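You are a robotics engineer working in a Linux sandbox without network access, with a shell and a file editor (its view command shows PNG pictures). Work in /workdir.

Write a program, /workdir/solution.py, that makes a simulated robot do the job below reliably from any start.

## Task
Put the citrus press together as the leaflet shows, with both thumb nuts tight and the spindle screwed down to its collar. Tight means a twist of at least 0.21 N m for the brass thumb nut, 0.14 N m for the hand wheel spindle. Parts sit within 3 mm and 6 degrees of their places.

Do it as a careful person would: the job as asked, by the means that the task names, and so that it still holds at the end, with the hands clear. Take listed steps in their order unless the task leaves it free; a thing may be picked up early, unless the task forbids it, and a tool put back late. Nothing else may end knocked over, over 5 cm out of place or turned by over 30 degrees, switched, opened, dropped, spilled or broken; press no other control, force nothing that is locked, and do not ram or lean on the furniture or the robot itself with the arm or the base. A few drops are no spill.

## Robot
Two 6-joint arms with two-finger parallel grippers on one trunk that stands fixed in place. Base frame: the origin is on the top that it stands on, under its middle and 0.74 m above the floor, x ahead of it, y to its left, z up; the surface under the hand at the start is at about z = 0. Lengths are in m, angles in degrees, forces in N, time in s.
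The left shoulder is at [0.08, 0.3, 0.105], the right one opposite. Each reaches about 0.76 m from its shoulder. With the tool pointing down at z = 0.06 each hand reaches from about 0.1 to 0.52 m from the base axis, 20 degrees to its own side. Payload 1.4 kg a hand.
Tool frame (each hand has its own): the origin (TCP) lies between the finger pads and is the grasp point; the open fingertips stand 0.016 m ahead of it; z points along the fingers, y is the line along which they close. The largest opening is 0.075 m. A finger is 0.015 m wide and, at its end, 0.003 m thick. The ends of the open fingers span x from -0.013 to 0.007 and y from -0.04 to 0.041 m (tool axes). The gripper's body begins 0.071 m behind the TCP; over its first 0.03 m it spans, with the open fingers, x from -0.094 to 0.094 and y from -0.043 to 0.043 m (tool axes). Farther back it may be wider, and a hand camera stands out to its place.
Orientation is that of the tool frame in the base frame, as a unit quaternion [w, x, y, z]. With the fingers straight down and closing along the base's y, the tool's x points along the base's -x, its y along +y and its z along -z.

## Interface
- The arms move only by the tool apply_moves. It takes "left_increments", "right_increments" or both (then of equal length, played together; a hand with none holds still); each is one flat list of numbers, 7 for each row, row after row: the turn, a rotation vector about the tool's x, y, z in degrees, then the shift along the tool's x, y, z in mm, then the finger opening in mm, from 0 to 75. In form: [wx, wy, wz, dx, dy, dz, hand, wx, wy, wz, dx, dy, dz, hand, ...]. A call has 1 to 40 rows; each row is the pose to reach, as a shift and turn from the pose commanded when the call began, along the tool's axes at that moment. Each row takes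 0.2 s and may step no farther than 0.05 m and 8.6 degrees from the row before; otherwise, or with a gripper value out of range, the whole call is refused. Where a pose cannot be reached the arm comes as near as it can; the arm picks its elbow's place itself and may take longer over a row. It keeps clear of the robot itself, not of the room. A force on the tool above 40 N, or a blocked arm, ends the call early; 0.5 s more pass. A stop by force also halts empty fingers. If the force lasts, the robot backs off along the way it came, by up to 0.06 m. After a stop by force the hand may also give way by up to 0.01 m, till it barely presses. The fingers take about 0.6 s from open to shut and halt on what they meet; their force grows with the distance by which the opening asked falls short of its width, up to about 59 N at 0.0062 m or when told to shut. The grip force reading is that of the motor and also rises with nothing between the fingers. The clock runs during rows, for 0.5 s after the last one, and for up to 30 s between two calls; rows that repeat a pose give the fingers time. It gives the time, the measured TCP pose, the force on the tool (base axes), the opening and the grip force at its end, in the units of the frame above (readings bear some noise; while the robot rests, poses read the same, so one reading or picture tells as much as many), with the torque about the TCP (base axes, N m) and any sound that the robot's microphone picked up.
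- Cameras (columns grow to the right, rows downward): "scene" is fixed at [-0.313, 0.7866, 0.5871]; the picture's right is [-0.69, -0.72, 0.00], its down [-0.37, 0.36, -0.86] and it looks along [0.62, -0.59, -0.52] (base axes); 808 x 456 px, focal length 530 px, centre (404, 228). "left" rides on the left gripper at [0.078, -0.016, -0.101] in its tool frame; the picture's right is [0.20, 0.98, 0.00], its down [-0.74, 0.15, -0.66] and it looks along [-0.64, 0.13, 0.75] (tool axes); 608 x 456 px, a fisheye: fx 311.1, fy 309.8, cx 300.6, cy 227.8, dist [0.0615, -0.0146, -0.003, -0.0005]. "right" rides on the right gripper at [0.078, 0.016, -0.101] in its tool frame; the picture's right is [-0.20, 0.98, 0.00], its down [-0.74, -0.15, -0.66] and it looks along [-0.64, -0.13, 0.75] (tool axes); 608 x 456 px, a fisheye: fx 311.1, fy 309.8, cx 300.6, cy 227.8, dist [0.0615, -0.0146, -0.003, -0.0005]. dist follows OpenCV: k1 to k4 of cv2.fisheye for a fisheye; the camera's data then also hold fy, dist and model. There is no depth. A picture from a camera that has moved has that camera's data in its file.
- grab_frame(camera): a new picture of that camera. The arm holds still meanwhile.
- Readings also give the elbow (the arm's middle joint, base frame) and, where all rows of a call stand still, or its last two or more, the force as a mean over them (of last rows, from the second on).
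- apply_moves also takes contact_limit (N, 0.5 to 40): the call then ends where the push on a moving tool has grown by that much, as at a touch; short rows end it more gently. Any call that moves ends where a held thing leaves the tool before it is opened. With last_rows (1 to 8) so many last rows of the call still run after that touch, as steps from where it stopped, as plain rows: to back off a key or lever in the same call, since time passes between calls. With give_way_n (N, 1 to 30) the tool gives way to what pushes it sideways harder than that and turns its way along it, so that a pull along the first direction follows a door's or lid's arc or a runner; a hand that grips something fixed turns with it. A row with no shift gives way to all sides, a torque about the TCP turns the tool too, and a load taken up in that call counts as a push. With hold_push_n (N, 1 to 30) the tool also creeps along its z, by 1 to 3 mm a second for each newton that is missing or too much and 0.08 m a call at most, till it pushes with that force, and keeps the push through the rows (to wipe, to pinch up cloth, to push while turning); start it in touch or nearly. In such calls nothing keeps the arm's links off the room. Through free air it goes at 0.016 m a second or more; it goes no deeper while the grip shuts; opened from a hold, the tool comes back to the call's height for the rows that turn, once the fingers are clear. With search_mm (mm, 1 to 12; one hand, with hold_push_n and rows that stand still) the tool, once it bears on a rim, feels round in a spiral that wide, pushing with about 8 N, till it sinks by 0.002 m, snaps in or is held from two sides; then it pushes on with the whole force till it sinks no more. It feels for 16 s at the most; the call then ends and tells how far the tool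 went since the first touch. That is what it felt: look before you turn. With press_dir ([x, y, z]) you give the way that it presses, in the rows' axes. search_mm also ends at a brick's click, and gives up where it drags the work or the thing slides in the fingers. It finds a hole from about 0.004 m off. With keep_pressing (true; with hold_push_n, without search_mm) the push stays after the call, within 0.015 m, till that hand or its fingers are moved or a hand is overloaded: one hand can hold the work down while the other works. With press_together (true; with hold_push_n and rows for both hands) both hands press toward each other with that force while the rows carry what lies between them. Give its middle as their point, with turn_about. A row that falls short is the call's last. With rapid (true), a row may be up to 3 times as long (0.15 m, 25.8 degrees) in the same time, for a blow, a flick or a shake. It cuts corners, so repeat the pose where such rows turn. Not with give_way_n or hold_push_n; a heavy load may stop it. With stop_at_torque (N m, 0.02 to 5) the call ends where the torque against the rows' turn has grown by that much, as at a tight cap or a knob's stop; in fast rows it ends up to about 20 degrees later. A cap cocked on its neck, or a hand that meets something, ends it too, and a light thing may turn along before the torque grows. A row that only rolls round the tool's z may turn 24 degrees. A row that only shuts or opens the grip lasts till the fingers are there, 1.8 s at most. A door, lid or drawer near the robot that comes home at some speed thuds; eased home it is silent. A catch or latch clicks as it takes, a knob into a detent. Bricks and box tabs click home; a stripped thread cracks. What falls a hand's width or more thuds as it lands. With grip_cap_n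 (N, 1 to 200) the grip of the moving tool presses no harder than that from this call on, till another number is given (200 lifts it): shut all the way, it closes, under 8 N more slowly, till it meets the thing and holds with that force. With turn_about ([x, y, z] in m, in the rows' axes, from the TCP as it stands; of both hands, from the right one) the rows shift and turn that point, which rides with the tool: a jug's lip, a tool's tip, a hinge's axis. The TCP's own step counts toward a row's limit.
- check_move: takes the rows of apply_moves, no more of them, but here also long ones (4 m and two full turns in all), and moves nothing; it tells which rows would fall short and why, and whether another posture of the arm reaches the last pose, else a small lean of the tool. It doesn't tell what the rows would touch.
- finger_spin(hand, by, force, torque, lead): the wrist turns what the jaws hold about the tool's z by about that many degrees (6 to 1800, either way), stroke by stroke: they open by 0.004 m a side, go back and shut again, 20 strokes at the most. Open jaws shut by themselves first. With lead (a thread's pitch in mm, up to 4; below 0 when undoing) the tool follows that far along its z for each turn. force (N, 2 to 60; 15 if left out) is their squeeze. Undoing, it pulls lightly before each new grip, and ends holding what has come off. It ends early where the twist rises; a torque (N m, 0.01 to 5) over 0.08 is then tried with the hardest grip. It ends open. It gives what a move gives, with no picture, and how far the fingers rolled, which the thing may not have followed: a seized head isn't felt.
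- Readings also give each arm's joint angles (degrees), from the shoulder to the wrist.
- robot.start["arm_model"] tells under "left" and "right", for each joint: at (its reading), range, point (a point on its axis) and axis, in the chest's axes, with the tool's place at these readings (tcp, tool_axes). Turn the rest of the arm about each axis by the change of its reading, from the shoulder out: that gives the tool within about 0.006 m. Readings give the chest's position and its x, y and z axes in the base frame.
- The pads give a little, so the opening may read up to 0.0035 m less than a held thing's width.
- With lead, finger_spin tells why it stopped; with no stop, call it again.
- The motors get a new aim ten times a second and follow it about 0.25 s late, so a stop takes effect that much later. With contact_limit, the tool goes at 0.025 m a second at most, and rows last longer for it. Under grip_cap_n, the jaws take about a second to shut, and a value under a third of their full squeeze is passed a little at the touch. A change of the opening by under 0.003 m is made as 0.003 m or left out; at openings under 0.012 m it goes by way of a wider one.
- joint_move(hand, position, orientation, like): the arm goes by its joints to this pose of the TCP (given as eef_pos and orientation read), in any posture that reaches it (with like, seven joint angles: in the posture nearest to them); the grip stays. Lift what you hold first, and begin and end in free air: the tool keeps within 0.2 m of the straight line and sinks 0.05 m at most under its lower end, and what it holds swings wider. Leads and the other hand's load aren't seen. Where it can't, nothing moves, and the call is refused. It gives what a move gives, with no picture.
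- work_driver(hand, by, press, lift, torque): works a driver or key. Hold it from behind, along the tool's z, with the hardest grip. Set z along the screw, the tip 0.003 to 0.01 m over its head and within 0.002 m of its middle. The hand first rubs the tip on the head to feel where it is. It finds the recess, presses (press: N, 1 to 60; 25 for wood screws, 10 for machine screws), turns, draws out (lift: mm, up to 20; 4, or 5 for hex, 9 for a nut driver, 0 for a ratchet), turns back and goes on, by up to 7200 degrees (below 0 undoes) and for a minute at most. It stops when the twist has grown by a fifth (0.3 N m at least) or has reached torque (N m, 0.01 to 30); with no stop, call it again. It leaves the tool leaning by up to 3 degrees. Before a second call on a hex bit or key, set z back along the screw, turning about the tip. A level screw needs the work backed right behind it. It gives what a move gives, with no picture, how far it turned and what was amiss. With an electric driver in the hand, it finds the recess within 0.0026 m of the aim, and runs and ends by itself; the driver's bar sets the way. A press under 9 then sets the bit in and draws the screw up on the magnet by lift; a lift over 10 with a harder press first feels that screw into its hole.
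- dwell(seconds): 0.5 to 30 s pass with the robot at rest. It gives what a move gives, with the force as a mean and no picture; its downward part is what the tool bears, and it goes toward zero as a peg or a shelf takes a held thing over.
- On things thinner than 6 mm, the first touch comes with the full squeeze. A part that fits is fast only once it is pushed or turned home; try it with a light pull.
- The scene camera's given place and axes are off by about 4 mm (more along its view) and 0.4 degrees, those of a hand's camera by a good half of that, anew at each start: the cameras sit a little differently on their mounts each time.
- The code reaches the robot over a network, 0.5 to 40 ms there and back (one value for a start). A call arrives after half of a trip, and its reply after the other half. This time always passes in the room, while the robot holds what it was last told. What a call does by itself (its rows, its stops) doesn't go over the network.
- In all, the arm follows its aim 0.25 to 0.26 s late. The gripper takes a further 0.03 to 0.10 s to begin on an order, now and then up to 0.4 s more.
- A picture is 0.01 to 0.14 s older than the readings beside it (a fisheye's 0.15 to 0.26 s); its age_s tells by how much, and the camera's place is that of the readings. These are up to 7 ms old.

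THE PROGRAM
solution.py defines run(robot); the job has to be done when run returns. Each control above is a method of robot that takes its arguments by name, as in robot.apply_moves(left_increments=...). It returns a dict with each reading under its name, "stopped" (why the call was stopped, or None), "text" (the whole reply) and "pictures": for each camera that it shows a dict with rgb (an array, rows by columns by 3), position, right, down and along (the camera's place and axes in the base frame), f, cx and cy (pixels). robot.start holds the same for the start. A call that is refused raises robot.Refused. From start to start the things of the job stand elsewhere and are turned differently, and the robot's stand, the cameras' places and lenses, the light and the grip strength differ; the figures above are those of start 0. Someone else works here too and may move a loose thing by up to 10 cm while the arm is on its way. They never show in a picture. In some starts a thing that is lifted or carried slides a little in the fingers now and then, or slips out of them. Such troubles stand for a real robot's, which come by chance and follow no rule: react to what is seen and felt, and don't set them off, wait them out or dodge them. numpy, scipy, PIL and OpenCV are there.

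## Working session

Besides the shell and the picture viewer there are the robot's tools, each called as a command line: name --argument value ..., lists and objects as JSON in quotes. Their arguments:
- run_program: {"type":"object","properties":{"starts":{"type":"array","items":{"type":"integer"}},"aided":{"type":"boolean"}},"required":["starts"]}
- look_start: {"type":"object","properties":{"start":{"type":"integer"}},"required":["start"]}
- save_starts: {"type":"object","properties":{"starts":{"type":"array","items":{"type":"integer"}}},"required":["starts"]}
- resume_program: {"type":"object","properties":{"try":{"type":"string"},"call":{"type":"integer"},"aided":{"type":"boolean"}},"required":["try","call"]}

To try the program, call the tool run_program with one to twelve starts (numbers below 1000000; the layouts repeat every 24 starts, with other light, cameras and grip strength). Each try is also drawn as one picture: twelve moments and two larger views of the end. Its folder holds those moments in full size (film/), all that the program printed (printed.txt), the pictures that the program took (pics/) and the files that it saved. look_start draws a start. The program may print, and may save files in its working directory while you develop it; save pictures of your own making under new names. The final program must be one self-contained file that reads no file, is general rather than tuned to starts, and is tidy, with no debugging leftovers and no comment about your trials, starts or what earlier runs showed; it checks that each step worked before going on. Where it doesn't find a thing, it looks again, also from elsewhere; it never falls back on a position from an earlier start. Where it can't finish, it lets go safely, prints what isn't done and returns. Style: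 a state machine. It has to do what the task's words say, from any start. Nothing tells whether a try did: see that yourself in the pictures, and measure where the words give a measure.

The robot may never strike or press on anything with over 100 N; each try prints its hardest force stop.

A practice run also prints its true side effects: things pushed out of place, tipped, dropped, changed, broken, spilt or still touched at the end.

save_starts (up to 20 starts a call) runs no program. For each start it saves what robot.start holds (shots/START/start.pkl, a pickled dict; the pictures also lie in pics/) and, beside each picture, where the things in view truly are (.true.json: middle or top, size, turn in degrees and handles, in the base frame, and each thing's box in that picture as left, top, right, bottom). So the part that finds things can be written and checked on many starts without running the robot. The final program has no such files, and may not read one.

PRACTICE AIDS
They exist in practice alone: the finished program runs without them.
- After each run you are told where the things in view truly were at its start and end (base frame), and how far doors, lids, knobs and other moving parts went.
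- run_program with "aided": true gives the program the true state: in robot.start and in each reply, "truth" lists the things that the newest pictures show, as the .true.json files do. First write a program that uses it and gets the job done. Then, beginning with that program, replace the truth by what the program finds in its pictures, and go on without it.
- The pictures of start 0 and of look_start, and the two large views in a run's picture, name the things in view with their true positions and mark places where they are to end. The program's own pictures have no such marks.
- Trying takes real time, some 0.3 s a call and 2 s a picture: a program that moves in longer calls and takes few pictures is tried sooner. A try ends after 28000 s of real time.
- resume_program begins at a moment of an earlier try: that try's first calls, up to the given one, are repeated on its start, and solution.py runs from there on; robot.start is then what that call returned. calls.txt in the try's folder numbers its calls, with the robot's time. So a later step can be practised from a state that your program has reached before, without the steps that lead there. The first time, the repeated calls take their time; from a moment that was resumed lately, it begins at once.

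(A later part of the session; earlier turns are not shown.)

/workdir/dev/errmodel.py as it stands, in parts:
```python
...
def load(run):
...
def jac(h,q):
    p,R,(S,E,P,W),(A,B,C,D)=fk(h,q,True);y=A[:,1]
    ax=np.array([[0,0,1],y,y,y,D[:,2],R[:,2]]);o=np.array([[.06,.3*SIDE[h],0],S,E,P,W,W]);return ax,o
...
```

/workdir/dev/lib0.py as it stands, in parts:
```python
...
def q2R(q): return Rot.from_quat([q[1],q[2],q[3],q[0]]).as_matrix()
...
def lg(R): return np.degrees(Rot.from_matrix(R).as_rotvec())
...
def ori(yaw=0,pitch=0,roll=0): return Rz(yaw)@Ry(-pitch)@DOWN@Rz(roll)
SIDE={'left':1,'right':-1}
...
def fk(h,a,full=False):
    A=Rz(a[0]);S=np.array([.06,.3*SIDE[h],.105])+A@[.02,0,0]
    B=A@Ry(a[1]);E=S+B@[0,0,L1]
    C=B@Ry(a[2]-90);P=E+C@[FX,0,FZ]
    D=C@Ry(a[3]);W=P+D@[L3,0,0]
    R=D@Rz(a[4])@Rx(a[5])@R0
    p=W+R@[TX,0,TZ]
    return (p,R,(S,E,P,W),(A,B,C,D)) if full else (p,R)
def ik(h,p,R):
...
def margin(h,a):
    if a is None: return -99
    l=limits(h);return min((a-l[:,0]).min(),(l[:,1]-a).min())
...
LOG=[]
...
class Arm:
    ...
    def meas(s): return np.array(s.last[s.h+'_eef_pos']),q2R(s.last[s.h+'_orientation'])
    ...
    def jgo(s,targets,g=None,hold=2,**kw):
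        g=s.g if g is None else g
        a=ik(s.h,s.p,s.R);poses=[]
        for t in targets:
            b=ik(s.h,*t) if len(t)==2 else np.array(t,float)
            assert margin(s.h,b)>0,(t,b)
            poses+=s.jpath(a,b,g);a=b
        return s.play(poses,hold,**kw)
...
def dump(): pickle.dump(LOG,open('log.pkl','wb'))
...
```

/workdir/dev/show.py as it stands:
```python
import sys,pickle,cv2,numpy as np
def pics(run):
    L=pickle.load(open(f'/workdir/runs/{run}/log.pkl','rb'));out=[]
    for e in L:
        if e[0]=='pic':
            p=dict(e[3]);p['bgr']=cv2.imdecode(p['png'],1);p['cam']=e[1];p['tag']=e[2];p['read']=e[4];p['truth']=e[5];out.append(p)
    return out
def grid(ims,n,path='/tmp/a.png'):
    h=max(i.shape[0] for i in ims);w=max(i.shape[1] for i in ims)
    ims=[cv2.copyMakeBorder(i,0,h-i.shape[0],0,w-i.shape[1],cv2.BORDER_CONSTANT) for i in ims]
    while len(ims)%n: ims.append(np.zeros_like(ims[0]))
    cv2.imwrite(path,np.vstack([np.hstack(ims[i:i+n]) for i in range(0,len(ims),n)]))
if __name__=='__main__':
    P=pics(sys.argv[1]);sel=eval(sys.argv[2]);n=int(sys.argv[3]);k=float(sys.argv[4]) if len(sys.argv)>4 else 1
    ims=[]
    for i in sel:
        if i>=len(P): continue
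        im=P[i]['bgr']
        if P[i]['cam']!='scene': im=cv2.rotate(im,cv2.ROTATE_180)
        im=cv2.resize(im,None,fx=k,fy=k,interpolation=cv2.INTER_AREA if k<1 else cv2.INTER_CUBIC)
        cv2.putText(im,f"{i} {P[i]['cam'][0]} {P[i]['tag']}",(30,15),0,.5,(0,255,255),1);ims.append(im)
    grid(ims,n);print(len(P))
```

View /workdir/start0/pics/000_scene.png

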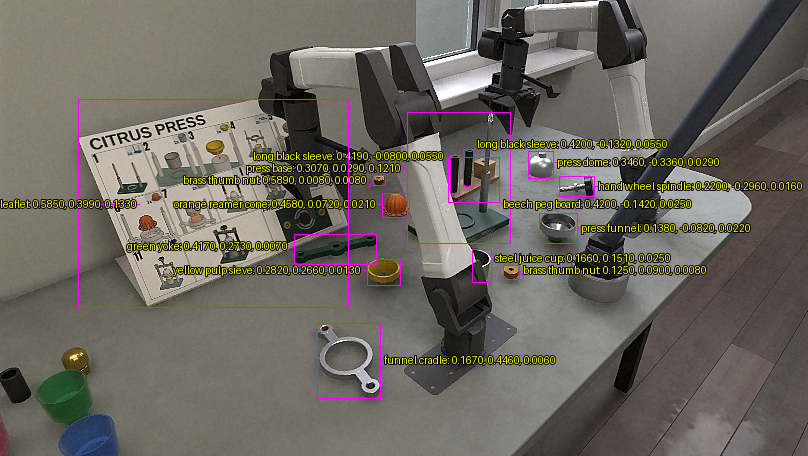

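View /tmp/lay0.png

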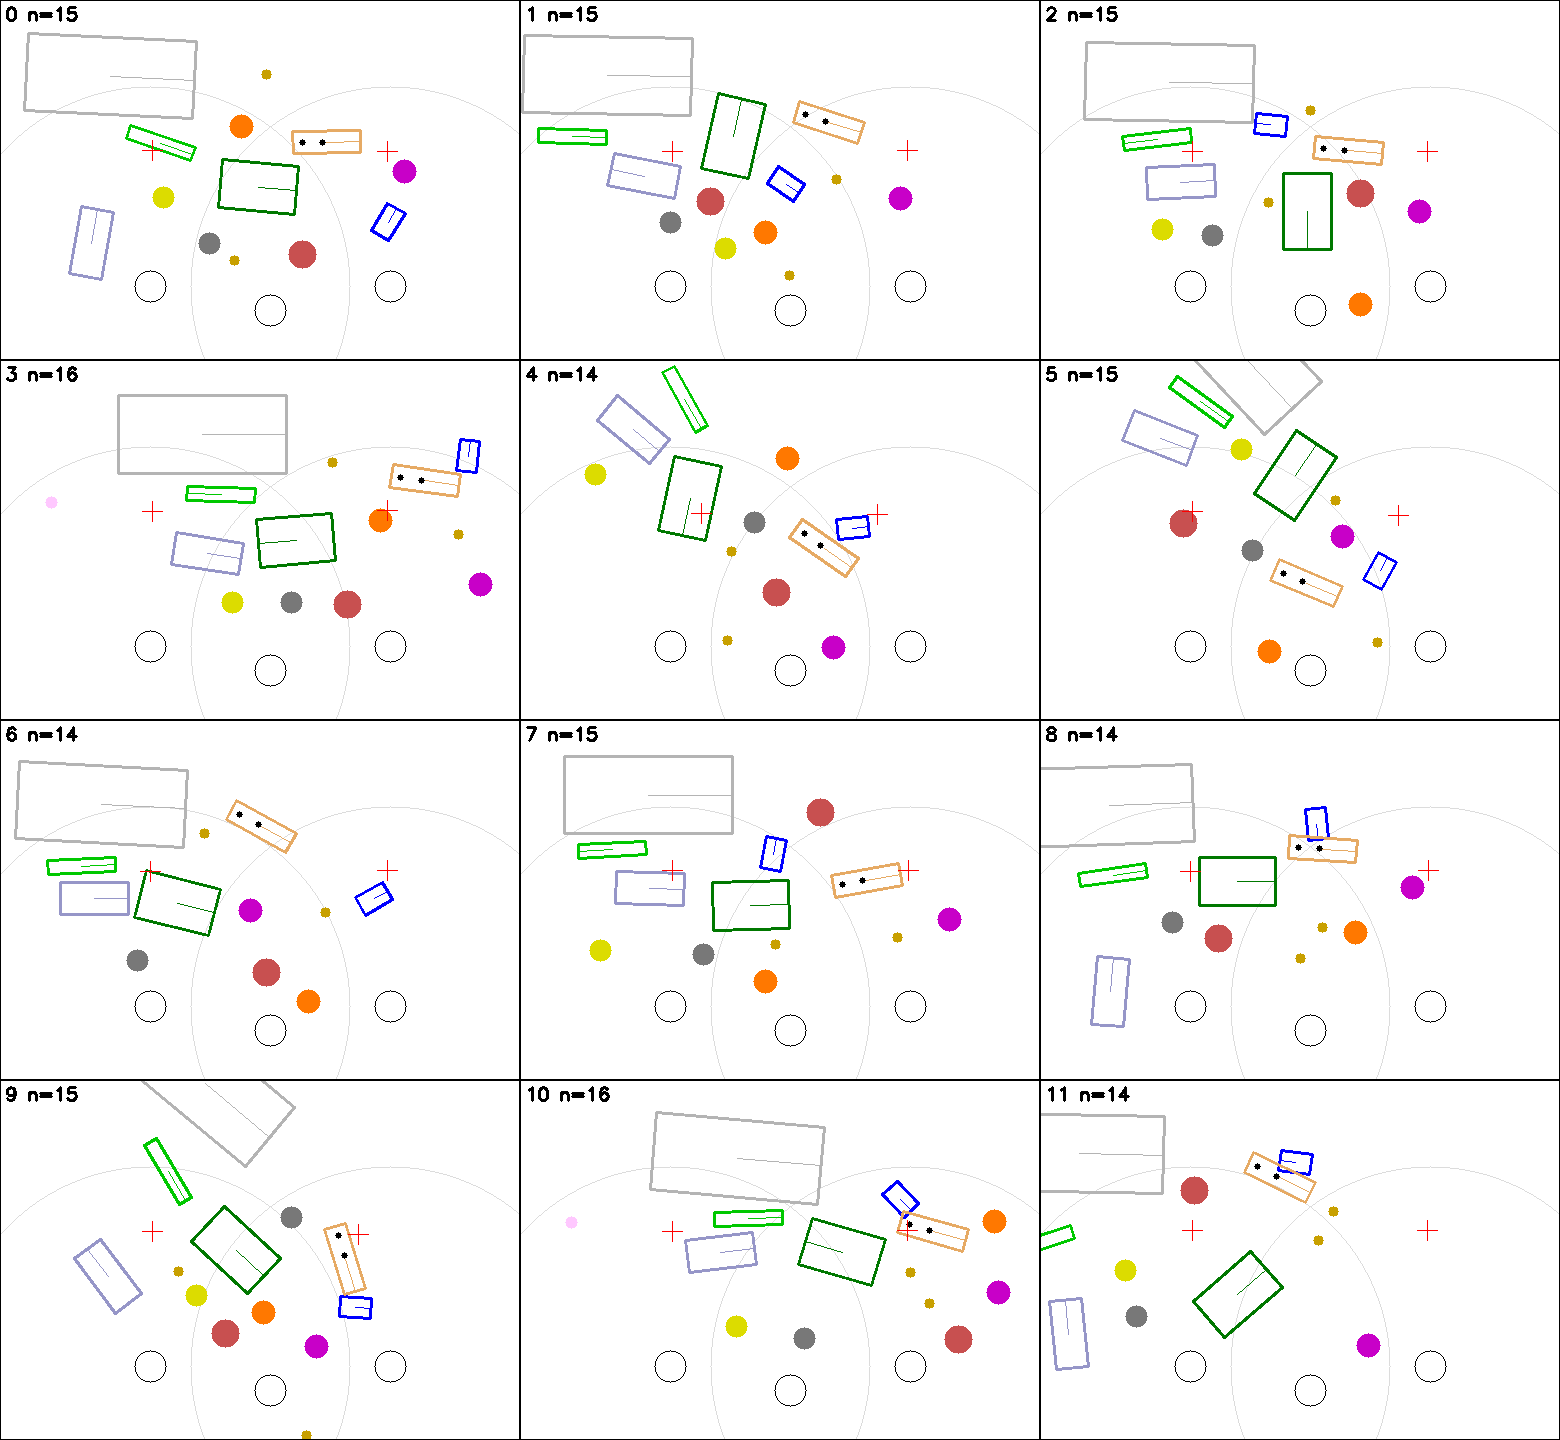

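View /tmp/lay1.png

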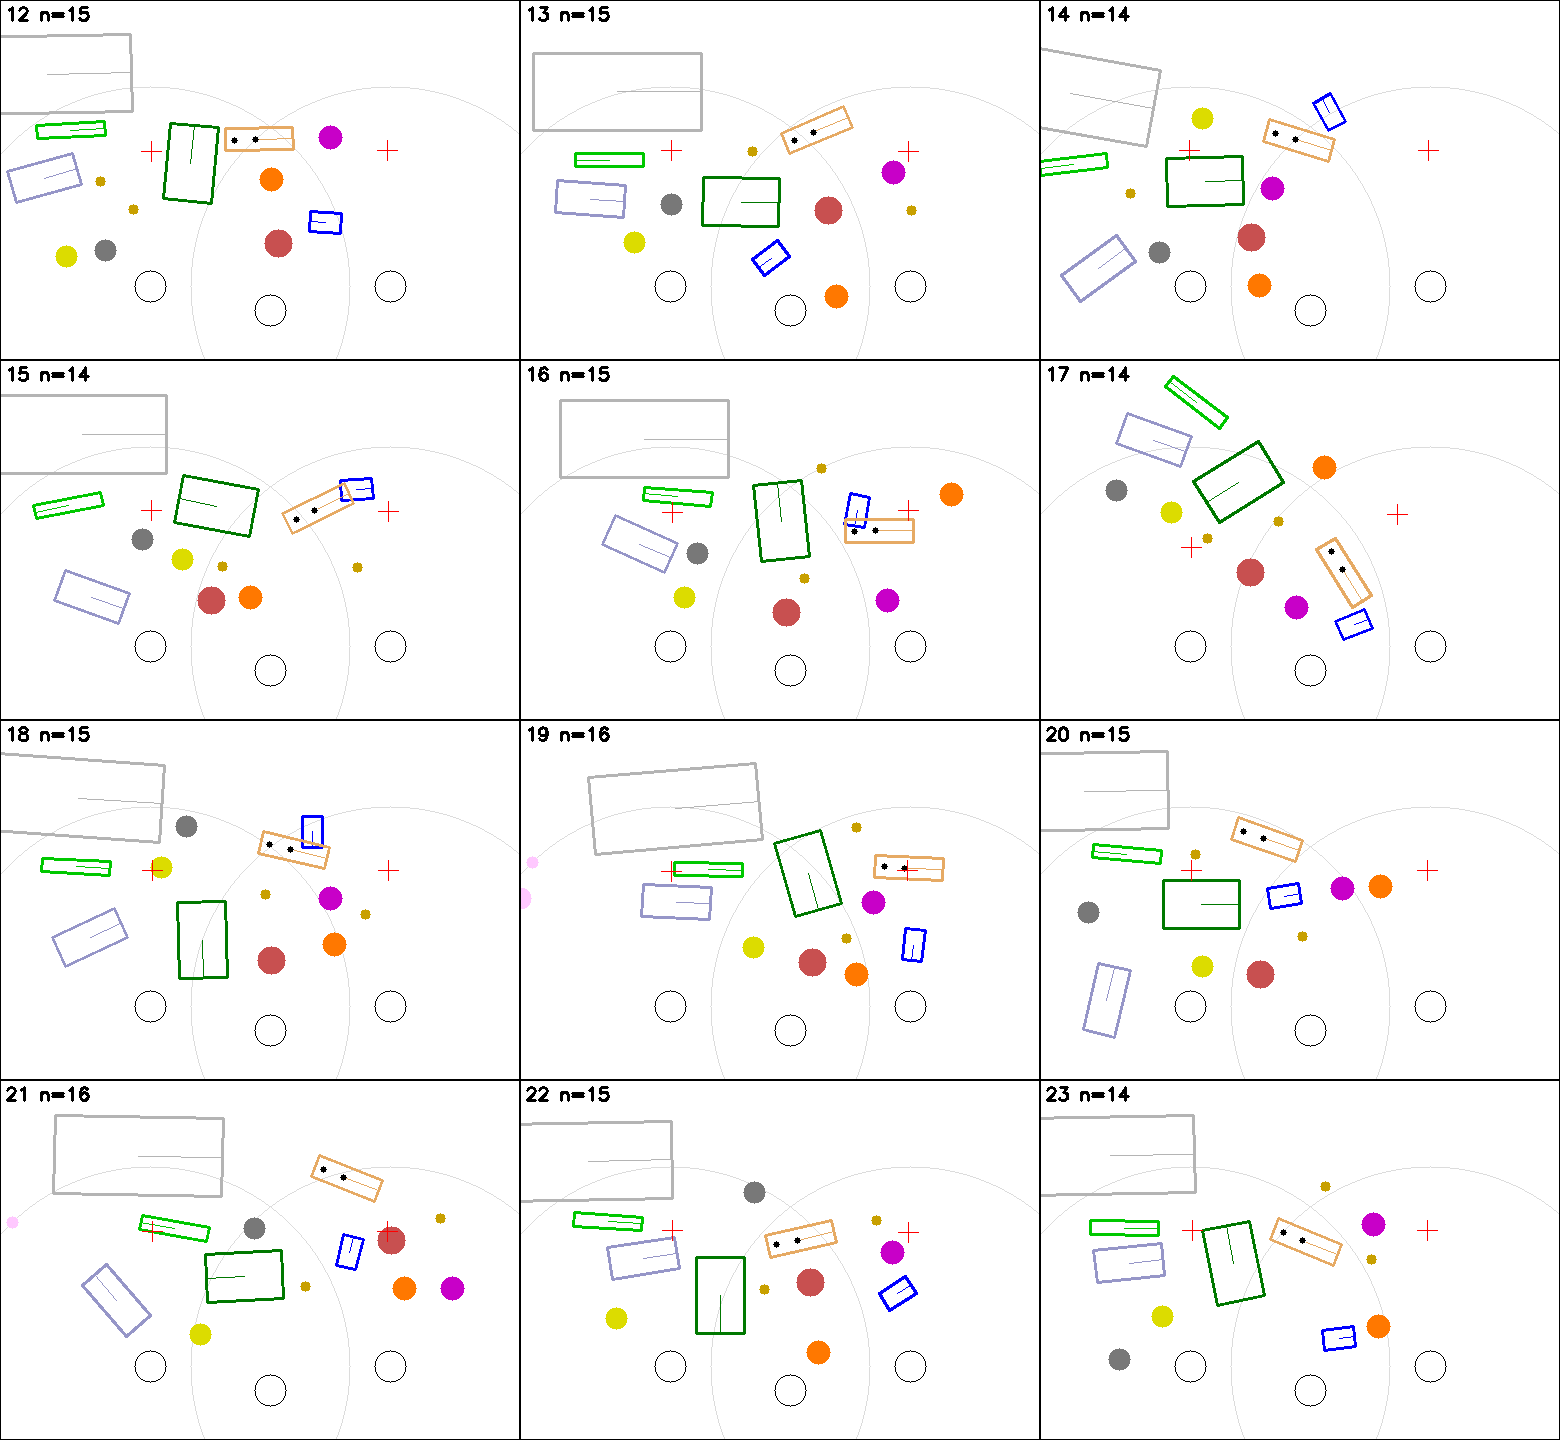

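```bash
cd /workdir && python3 dev/show.py 004_start0 'range(0,27,3)' 3 0.85 && cp /tmp/a.png /tmp/b.png && python3 dev/show.py 006_start0 'range(0,40,3)' 4 0.65
```

```text
30
22
```

View /tmp/b.png

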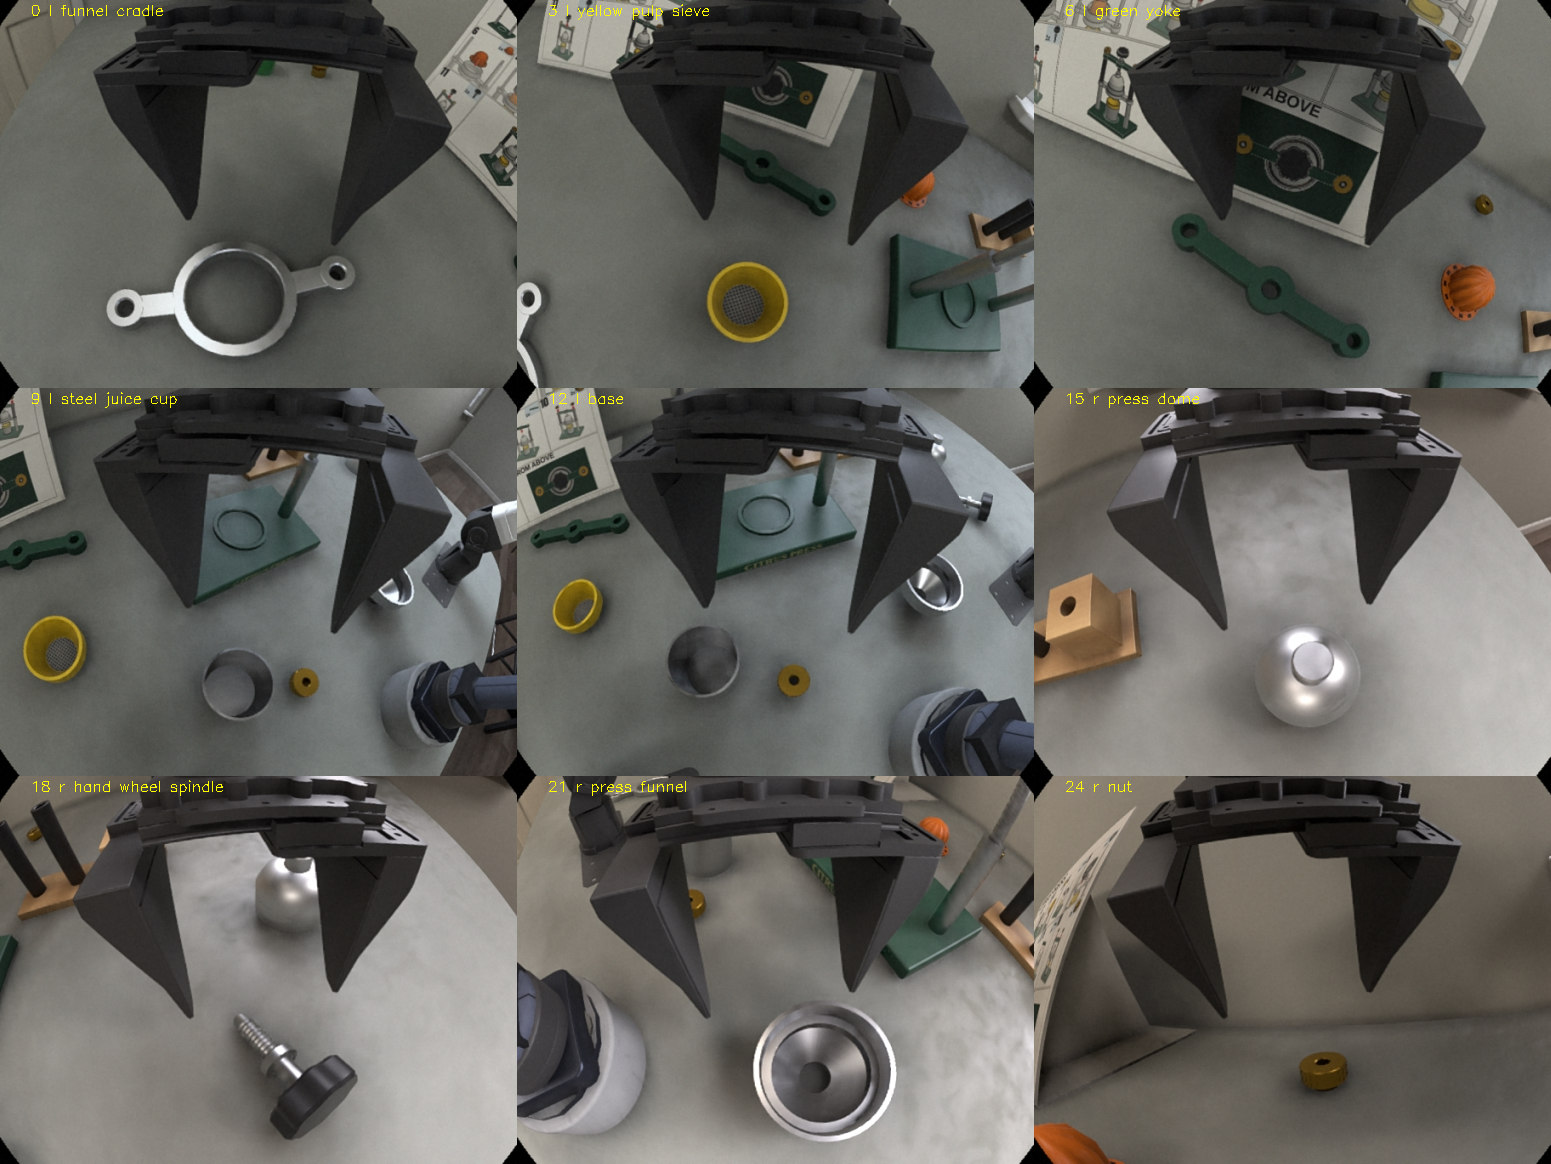

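View /tmp/a.png

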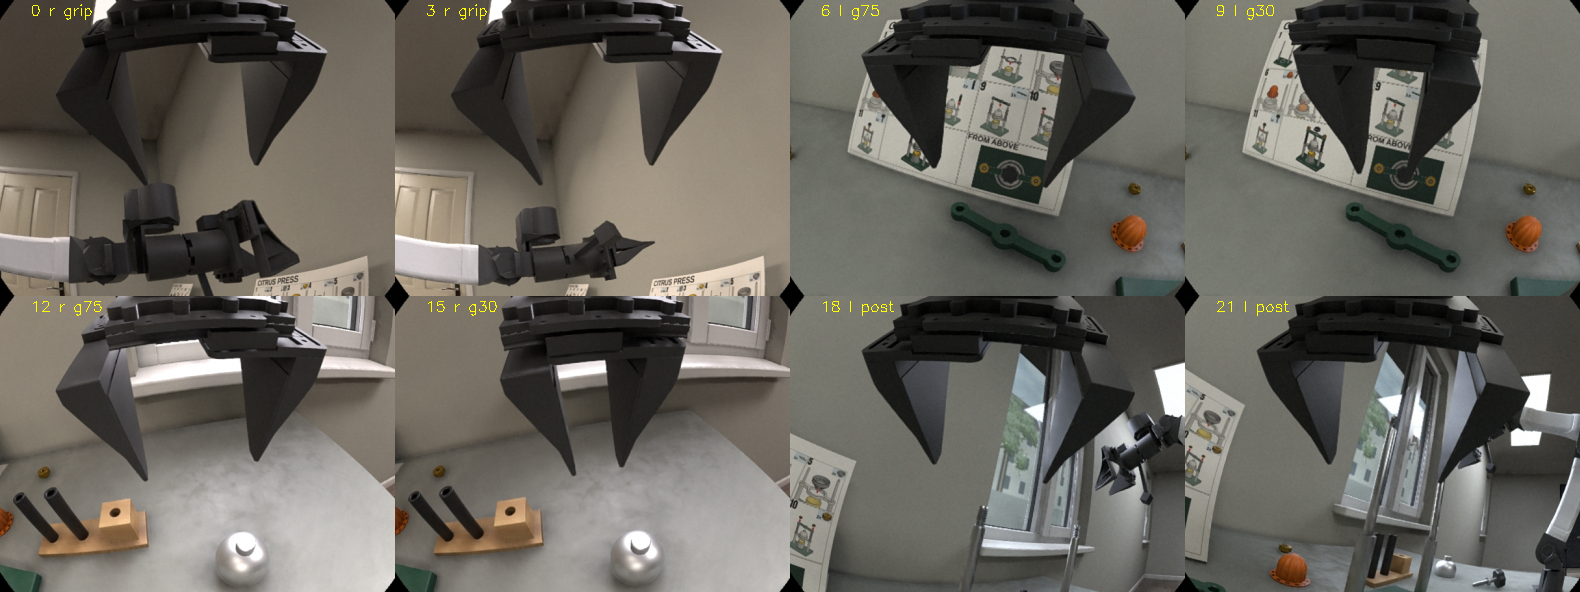

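```bash
cd /workdir/dev && cat > /tmp/k.py <<'E'
import sys;sys.path.insert(0,'/workdir/dev')
from lib0 import *
from errmodel import jac
for run in ['008_start0','007_start0','007_start2']:
  L=pickle.load(open(f'/workdir/runs/{run}/log.pkl','rb'))
  for h in SIDE:
    X=[];Y=[]
    for e in L:
        if e[0]=='move' and e[1]==h:
            r=e[4];qc=ik(h,e[2],e[3]);p=np.array(r[h+'_eef_pos']);q=ik(h,p,q2R(r[h+'_orientation']))
            ax,o=jac(h,q);F=np.array(r[h+'_force']);T=np.array(r[h+'_ft_torque'])
            tau=np.array([ax[j]@(T+np.cross(p-o[j],F)) for j in range(6)])
            X.append(np.radians(qc-q));Y.append(tau)
    if len(X)<5: continue
    X=np.array(X);Y=np.array(Y)
    print(run,h,len(X))
    for j in range(6):
        A=np.c_[X[:,j],np.ones(len(X))];k=np.linalg.lstsq(A,Y[:,j],rcond=None)[0];print(' ',j,k,np.std(A@k-Y[:,j]).round(3),np.degrees(X[:,j].mean()).round(2),np.degrees(X[:,j].std()).round(2))
print({k:v for k,v in [e for e in L if e[0]=='pic'][0][3].items() if k!='png'})
E
python3 /tmp/k.py; cd /workdir; python3 - <<'E'
import cv2,numpy as np
ims=[cv2.resize(cv2.imread(f'shots/{s}/pics/000_scene.png'),None,fx=.4,fy=.4,interpolation=cv2.INTER_AREA) for s in range(24)]
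cv2.imwrite('/tmp/a.png',np.vstack([np.hstack(ims[i:i+4]) for i in range(0,24,4)]))
E
```

```text
008_start0 left 17
  0 [-31.7011  -0.0284] 0.399 0.12 0.2
  1 [-34.1389   0.0238] 0.588 -0.08 0.47
  2 [-119.6135   -0.1597] 1.24 -0.02 0.27
  3 [ 0.6343 -0.1415] 0.862 -0.08 0.53
  4 [-19.7054  -0.0187] 0.1 0.11 0.43
  5 [-12.4929   0.017 ] 0.091 0.1 0.29
007_start0 left 37
  0 [-25.58    -0.0979] 0.232 0.02 0.33
  1 [-18.6578  -0.1109] 0.393 -0.03 0.45
  2 [-74.8659   0.2103] 0.412 0.36 0.51
  3 [-3.5749 -0.1303] 0.411 -0.15 0.7
  4 [-3.1081 -0.0539] 0.199 0.03 0.55
  5 [-5.9822 -0.0041] 0.079 -0.01 0.44
007_start0 right 36
  0 [-43.4269   0.1473] 0.454 0.14 0.32
  1 [-1.5269  0.0575] 0.607 0.06 0.56
  2 [-71.1448   0.2092] 0.902 0.1 0.61
  3 [15.4228  0.1452] 0.748 -0.15 0.5
  4 [-2.0245 -0.0038] 0.219 -0.02 0.55
  5 [-8.9311  0.0546] 0.103 0.17 0.41
007_start2 left 35
  0 [-11.479    0.1251] 0.326 0.51 0.46
  1 [2.2929 0.0374] 0.498 0.19 0.65
  2 [-33.5207  -0.1924] 0.842 -0.56 1.04
  3 [17.7052  0.0322] 0.589 0.24 0.76
  4 [-0.7891  0.029 ] 0.205 0.02 0.46
  5 [-6.0915 -0.0274] 0.097 -0.21 0.38
007_start2 right 38
  0 [-13.9088   0.0856] 0.339 0.11 0.36
  1 [-29.171   -0.0209] 0.383 0.01 0.55
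  2 [-77.7657   0.0215] 0.481 0.03 0.54
  3 [-1.8359  0.0058] 0.485 -0.13 0.61
  4 [-0.5436 -0.0129] 0.194 -0.14 0.65
  5 [-6.8857  0.0166] 0.099 0.17 0.54
{'position': array([0.1946, 0.2678, 0.2742]), 'right': array([ 0.9864,  0.164 , -0.0101]), 'down': array([ 0.0362, -0.1565,  0.9871]), 'along': array([ 0.1602, -0.974 , -0.1603]), 'f': 311.1, 'cx': 300.6, 'cy': 227.8, 'fy': 309.8, 'dist': array([ 0.0615, -0.0146, -0.003 , -0.0005]), 'model': 'fisheye', 'age_s': 0.179}
```

View /tmp/a.png

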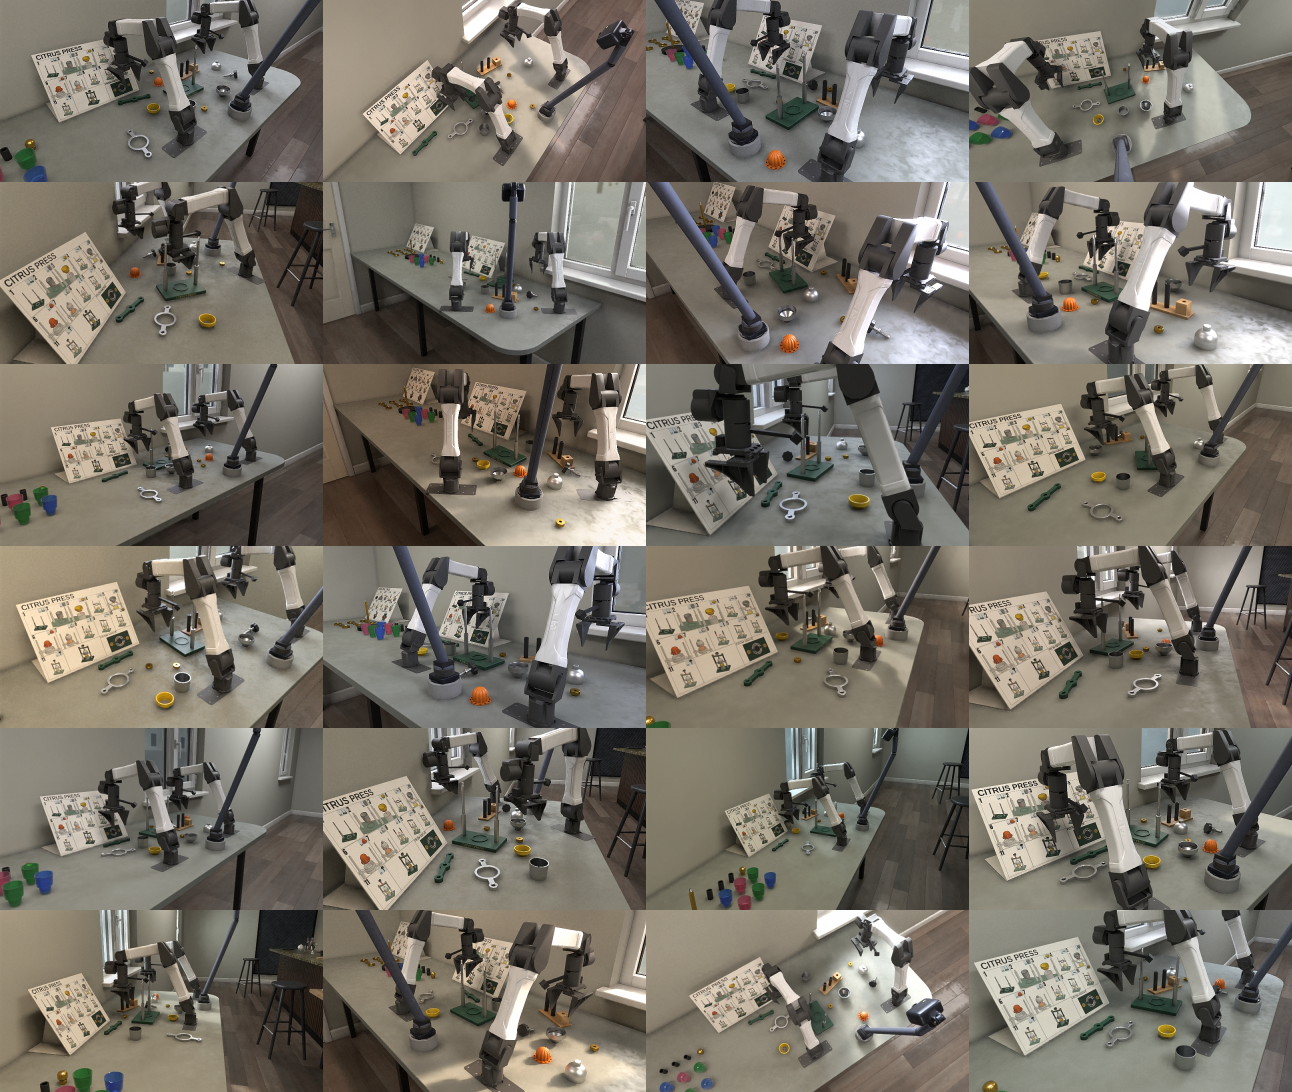

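```bash
cd /workdir && cat > dev/t7.py <<'E'
def run(robot):
  try:
    np.set_printoptions(precision=2,linewidth=250,formatter={'float':lambda x:'%5.2f'%x})
    A={h:Arm(robot,h) for h in SIDE}
    for a in A.values(): a.quiet=True
    for h in SIDE: A[h].jgo([[0,-20,90,55,0,0]])
    rng=np.random.default_rng(1)
    def both(Q,tag,tgt=None):
        kw={}
        for h in SIDE:
            rows=[];a=A[h]
            for q in Q[h]:
                p,R=fk(h,q);rows+=[*lg(a.R.T@R),*(a.R.T@(p-a.p)*1000),75]
            kw[h+'_increments']=[float(x) for x in rows];a.p,a.R=p,R
        r=robot.apply_moves(**kw);out={}
        for h in SIDE:
            a=A[h];a.last=r;m=ik(h,*a.meas());out[h]=m
            LOG.append((tag,h,np.array(Q[h]),m,None if tgt is None else tgt[h],r['time_s'],r[h+'_force'],r[h+'_ft_torque']))
            if r['stopped'] or any('out of reach' in k for k in r): print('!!',r['text']);a.p,a.R=a.meas()
        return out
    f=np.array([.3,.6,.4,.65,.45,.35])
    def wave(amps,rep): return [f*a*(-1)**i for i,a in enumerate(amps) for _ in range(rep)]+[0*f]
    variants={'A':wave(np.linspace(2,.8,8),2),'B':wave(np.linspace(2.5,.8,16),1),'C':wave(np.linspace(1.6,.6,8),2),'D':wave([2,2,2,1.8,1.6,1.4,1.2,1],1)}
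    for k in range(10):
        T={}
        for h in SIDE:
            while 1:
                rad=rng.uniform(.25,.45);a=rng.uniform(-15,15);q=ik(h,np.array([.06+rad*np.cos(np.radians(a)),.3*SIDE[h]+rad*np.sin(np.radians(a)),rng.uniform(.32,.36)]),ori(a+rng.uniform(-20,20),rng.uniform(40,55)))
                if margin(h,q)>6: break
            T[h]=q
        def goto(T):
            Q={h:np.linspace(ik(h,A[h].p,A[h].R),T[h],12)[1:] for h in SIDE};return both(Q,'goto',T)
        goto(T)
        for name,w in variants.items():
            both({h:[T[h]+rng.choice([-1,1],6)*1.5]*2 for h in SIDE},'off')
            m=both({h:[T[h]+d for d in w] for h in SIDE},name,T)
            m=both({h:[T[h]+(T[h]-m[h])+d for d in w] for h in SIDE},name+'2',T)
        # stepwise corrections
        m=both({h:[T[h]+rng.choice([-1,1],6)*1.5]*2 for h in SIDE},'off')
        for i in range(4):
            m=both({h:[T[h]+np.sign(T[h]-m[h])*f*(np.abs(T[h]-m[h])>.07)]*2+[T[h]] for h in SIDE},'S%d'%i,T)
        # slow descent
        both({h:[T[h]+d for d in variants['A']] for h in SIDE},'A',T)
        for i in range(1,7):
            U={h:ik(h,fk(h,T[h])[0]-[0,0,.002*i],fk(h,T[h])[1]) for h in SIDE}
            both({h:[U[h]] for h in SIDE},'down%d'%i,U)
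  finally: dump()
E
cat dev/lib0.py dev/t7.py > solution.py
```

```text
(no output)
```

run_program --starts '[0,2,13]' --aided true

```text
start 0: the program crashed; ended at 18 s after 8 calls; force stops 0; side effects: none; picture: runs/009_start0/film.png
truly, at the start (base frame, m): press base middle [0.307, 0.029, 0.121], turned -95.0 degrees; steel juice cup middle [0.166, 0.151, 0.025], turned 4.0 degrees; yellow pulp sieve middle [0.282, 0.266, 0.013], turned -61.0 degrees; funnel cradle middle [0.167, 0.446, 0.006], turned -10.0 degrees; press funnel middle [0.138, -0.082, 0.022], turned -130.0 degrees; orange reamer cone middle [0.458, 0.072, 0.021], turned -145.0 degrees; press dome middle [0.346, -0.336, 0.029], turned 41.0 degrees; green yoke middle [0.417, 0.273, 0.007], turned -109.0 degrees; long black sleeve middle [0.419, -0.08, 0.055], turned -89.0 degrees; long black sleeve middle [0.42, -0.132, 0.055], turned -89.0 degrees; hand wheel spindle middle [0.22, -0.296, 0.016], turned -31.0 degrees; brass thumb nut middle [0.125, 0.09, 0.008], turned 0.0 degrees; brass thumb nut middle [0.589, 0.008, 0.008], turned 73.0 degrees; beech peg board middle [0.42, -0.142, 0.025], turned -89.0 degrees; leaflet middle [0.585, 0.399, 0.133], turned -93.0 degrees
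truly, at the end (base frame, m): press base middle [0.307, 0.029, 0.121], turned -95.0 degrees; steel juice cup middle [0.166, 0.151, 0.025], turned 4.0 degrees; yellow pulp sieve middle [0.282, 0.266, 0.013], turned -61.0 degrees; funnel cradle middle [0.167, 0.446, 0.006], turned -10.0 degrees; press funnel middle [0.138, -0.082, 0.022], turned -130.0 degrees; orange reamer cone middle [0.458, 0.072, 0.021], turned -145.0 degrees; press dome middle [0.346, -0.336, 0.029], turned 41.0 degrees; green yoke middle [0.417, 0.273, 0.007], turned -109.0 degrees; long black sleeve middle [0.419, -0.08, 0.055], turned -89.0 degrees; long black sleeve middle [0.42, -0.132, 0.055], turned -89.0 degrees; hand wheel spindle middle [0.22, -0.296, 0.016], turned -31.0 degrees; brass thumb nut middle [0.125, 0.09, 0.008], turned 0.0 degrees; brass thumb nut middle [0.589, 0.008, 0.008], turned 73.0 degrees; leaflet middle [0.585, 0.399, 0.133], turned -93.0 degrees; beech peg board middle [0.42, -0.142, 0.025], turned -89.0 degrees
Traceback (most recent call last):
  File "solution.py", line 133, in run
    m=both({h:[T[h]+d for d in w] for h in SIDE},name,T)
  File "solution.py", line 112, in both
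    r=robot.apply_moves(**kw);out={}
Refused: row 1 steps farther than a row can; nothing moved

start 2: the program crashed; ended at 18 s after 8 calls; force stops 0; side effects: none; picture: runs/009_start2/film.png
truly, at the start (base frame, m): press base middle [0.246, 0.007, 0.121], turned -180.0 degrees; steel juice cup middle [0.187, 0.243, 0.025], turned -99.0 degrees; yellow pulp sieve middle [0.201, 0.368, 0.013], turned 15.0 degrees; funnel cradle middle [0.32, 0.323, 0.006], turned -88.0 degrees; press funnel middle [0.292, -0.126, 0.022], turned -63.0 degrees; orange reamer cone middle [0.014, -0.126, 0.021], turned 92.0 degrees; press dome middle [0.247, -0.274, 0.029], turned 121.0 degrees; green yoke middle [0.426, 0.382, 0.007], turned 97.0 degrees; long black sleeve middle [0.404, -0.034, 0.055], turned -95.0 degrees; long black sleeve middle [0.4, -0.086, 0.055], turned -95.0 degrees; hand wheel spindle middle [0.463, 0.098, 0.016], turned 85.0 degrees; brass thumb nut middle [0.269, 0.105, 0.008], turned -91.0 degrees; brass thumb nut middle [0.498, 0.0, 0.008], turned 57.0 degrees; leaflet middle [0.569, 0.351, 0.133], turned -91.0 degrees; beech peg board middle [0.399, -0.096, 0.025], turned -95.0 degrees
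truly, at the end (base frame, m): press base middle [0.246, 0.007, 0.121], turned -180.0 degrees; steel juice cup middle [0.187, 0.243, 0.025], turned -99.0 degrees; yellow pulp sieve middle [0.201, 0.368, 0.013], turned 15.0 degrees; funnel cradle middle [0.32, 0.323, 0.006], turned -88.0 degrees; press funnel middle [0.292, -0.126, 0.022], turned -63.0 degrees; orange reamer cone middle [0.014, -0.126, 0.021], turned 92.0 degrees; press dome middle [0.247, -0.274, 0.029], turned 121.0 degrees; green yoke middle [0.426, 0.382, 0.007], turned 97.0 degrees; long black sleeve middle [0.404, -0.034, 0.055], turned -95.0 degrees; long black sleeve middle [0.4, -0.086, 0.055], turned -95.0 degrees; hand wheel spindle middle [0.463, 0.098, 0.016], turned 85.0 degrees; brass thumb nut middle [0.269, 0.105, 0.008], turned -91.0 degrees; brass thumb nut middle [0.498, 0.0, 0.008], turned 57.0 degrees; leaflet middle [0.569, 0.351, 0.133], turned -91.0 degrees; beech peg board middle [0.399, -0.096, 0.025], turned -95.0 degrees
Traceback (most recent call last):
  File "solution.py", line 133, in run
    m=both({h:[T[h]+d for d in w] for h in SIDE},name,T)
  File "solution.py", line 112, in both
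    r=robot.apply_moves(**kw);out={}
Refused: row 1 steps farther than a row can; nothing moved

start 13: the program crashed; ended at 18 s after 8 calls; force stops 0; side effects: none; picture: runs/009_start13/film.png
truly, at the start (base frame, m): press base middle [0.27, 0.122, 0.121], turned -91.0 degrees; steel juice cup middle [0.264, 0.296, 0.025], turned 30.0 degrees; yellow pulp sieve middle [0.168, 0.388, 0.013], turned 4.0 degrees; funnel cradle middle [0.277, 0.499, 0.006], turned -94.0 degrees; press funnel middle [0.248, -0.096, 0.022], turned -163.0 degrees; orange reamer cone middle [0.034, -0.117, 0.021], turned -149.0 degrees; press dome middle [0.345, -0.259, 0.029], turned -106.0 degrees; green yoke middle [0.375, 0.452, 0.007], turned 90.0 degrees; long black sleeve middle [0.425, -0.01, 0.055], turned -67.0 degrees; long black sleeve middle [0.445, -0.058, 0.055], turned -67.0 degrees; hand wheel spindle middle [0.13, 0.047, 0.016], turned 127.0 degrees; brass thumb nut middle [0.396, 0.094, 0.008], turned -158.0 degrees; brass thumb nut middle [0.248, -0.303, 0.008], turned -48.0 degrees; leaflet middle [0.546, 0.431, 0.133], turned -90.0 degrees; beech peg board middle [0.449, -0.067, 0.025], turned -67.0 degrees
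truly, at the end (base frame, m): press base middle [0.27, 0.122, 0.121], turned -91.0 degrees; steel juice cup middle [0.264, 0.296, 0.025], turned 30.0 degrees; yellow pulp sieve middle [0.168, 0.388, 0.013], turned 4.0 degrees; funnel cradle middle [0.277, 0.499, 0.006], turned -94.0 degrees; press funnel middle [0.248, -0.096, 0.022], turned -163.0 degrees; orange reamer cone middle [0.034, -0.117, 0.021], turned -149.0 degrees; press dome middle [0.345, -0.259, 0.029], turned -106.0 degrees; green yoke middle [0.375, 0.452, 0.007], turned 90.0 degrees; long black sleeve middle [0.425, -0.01, 0.055], turned -67.0 degrees; long black sleeve middle [0.445, -0.058, 0.055], turned -67.0 degrees; hand wheel spindle middle [0.13, 0.047, 0.016], turned 127.0 degrees; brass thumb nut middle [0.396, 0.094, 0.008], turned -158.0 degrees; brass thumb nut middle [0.248, -0.303, 0.008], turned -48.0 degrees; leaflet middle [0.546, 0.431, 0.133], turned -90.0 degrees; beech peg board middle [0.449, -0.067, 0.025], turned -67.0 degrees
Traceback (most recent call last):
  File "solution.py", line 133, in run
    m=both({h:[T[h]+d for d in w] for h in SIDE},name,T)
  File "solution.py", line 112, in both
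    r=robot.apply_moves(**kw);out={}
Refused: row 1 steps farther than a row can; nothing moved
```

```bash
cd /workdir && sed -i 's/def wave(amps,rep): return \[f\*a/def wave(amps,rep): return [f*[1,1,-1,-1,1,1]*a/; s/rng.choice(\[-1,1\],6)\*1.5/rng.choice([-1,1],6)*1.1/g' dev/t7.py && cat dev/lib0.py dev/t7.py > solution.py
```

```text
(no output)
```

run_program --starts '[2]' --aided true

```text
start 2: the program ran to its end; ended at 493 s after 252 calls; force stops 0; side effects: none; picture: runs/010_start2/film.png
truly, at the start (base frame, m): press base middle [0.246, 0.007, 0.121], turned -180.0 degrees; steel juice cup middle [0.187, 0.243, 0.025], turned -99.0 degrees; yellow pulp sieve middle [0.201, 0.368, 0.013], turned 15.0 degrees; funnel cradle middle [0.32, 0.323, 0.006], turned -88.0 degrees; press funnel middle [0.292, -0.126, 0.022], turned -63.0 degrees; orange reamer cone middle [0.014, -0.126, 0.021], turned 92.0 degrees; press dome middle [0.247, -0.274, 0.029], turned 121.0 degrees; green yoke middle [0.426, 0.382, 0.007], turned 97.0 degrees; long black sleeve middle [0.404, -0.034, 0.055], turned -95.0 degrees; long black sleeve middle [0.4, -0.086, 0.055], turned -95.0 degrees; hand wheel spindle middle [0.463, 0.098, 0.016], turned 85.0 degrees; brass thumb nut middle [0.269, 0.105, 0.008], turned -91.0 degrees; brass thumb nut middle [0.498, 0.0, 0.008], turned 57.0 degrees; leaflet middle [0.569, 0.351, 0.133], turned -91.0 degrees; beech peg board middle [0.399, -0.096, 0.025], turned -95.0 degrees
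truly, at the end (base frame, m): press base middle [0.246, 0.007, 0.121], turned -180.0 degrees; steel juice cup middle [0.187, 0.243, 0.025], turned -99.0 degrees; yellow pulp sieve middle [0.201, 0.368, 0.013], turned 15.0 degrees; funnel cradle middle [0.32, 0.323, 0.006], turned -88.0 degrees; press funnel middle [0.292, -0.126, 0.022], turned -63.0 degrees; orange reamer cone middle [0.014, -0.126, 0.021], turned 92.0 degrees; press dome middle [0.247, -0.274, 0.029], turned 121.0 degrees; green yoke middle [0.426, 0.382, 0.007], turned 97.0 degrees; long black sleeve middle [0.404, -0.034, 0.055], turned -95.0 degrees; long black sleeve middle [0.4, -0.086, 0.055], turned -95.0 degrees; hand wheel spindle middle [0.463, 0.098, 0.016], turned 85.0 degrees; brass thumb nut middle [0.269, 0.105, 0.008], turned -91.0 degrees; brass thumb nut middle [0.498, 0.0, 0.008], turned 57.0 degrees; leaflet middle [0.569, 0.351, 0.133], turned -91.0 degrees; beech peg board middle [0.399, -0.096, 0.025], turned -95.0 degrees
```

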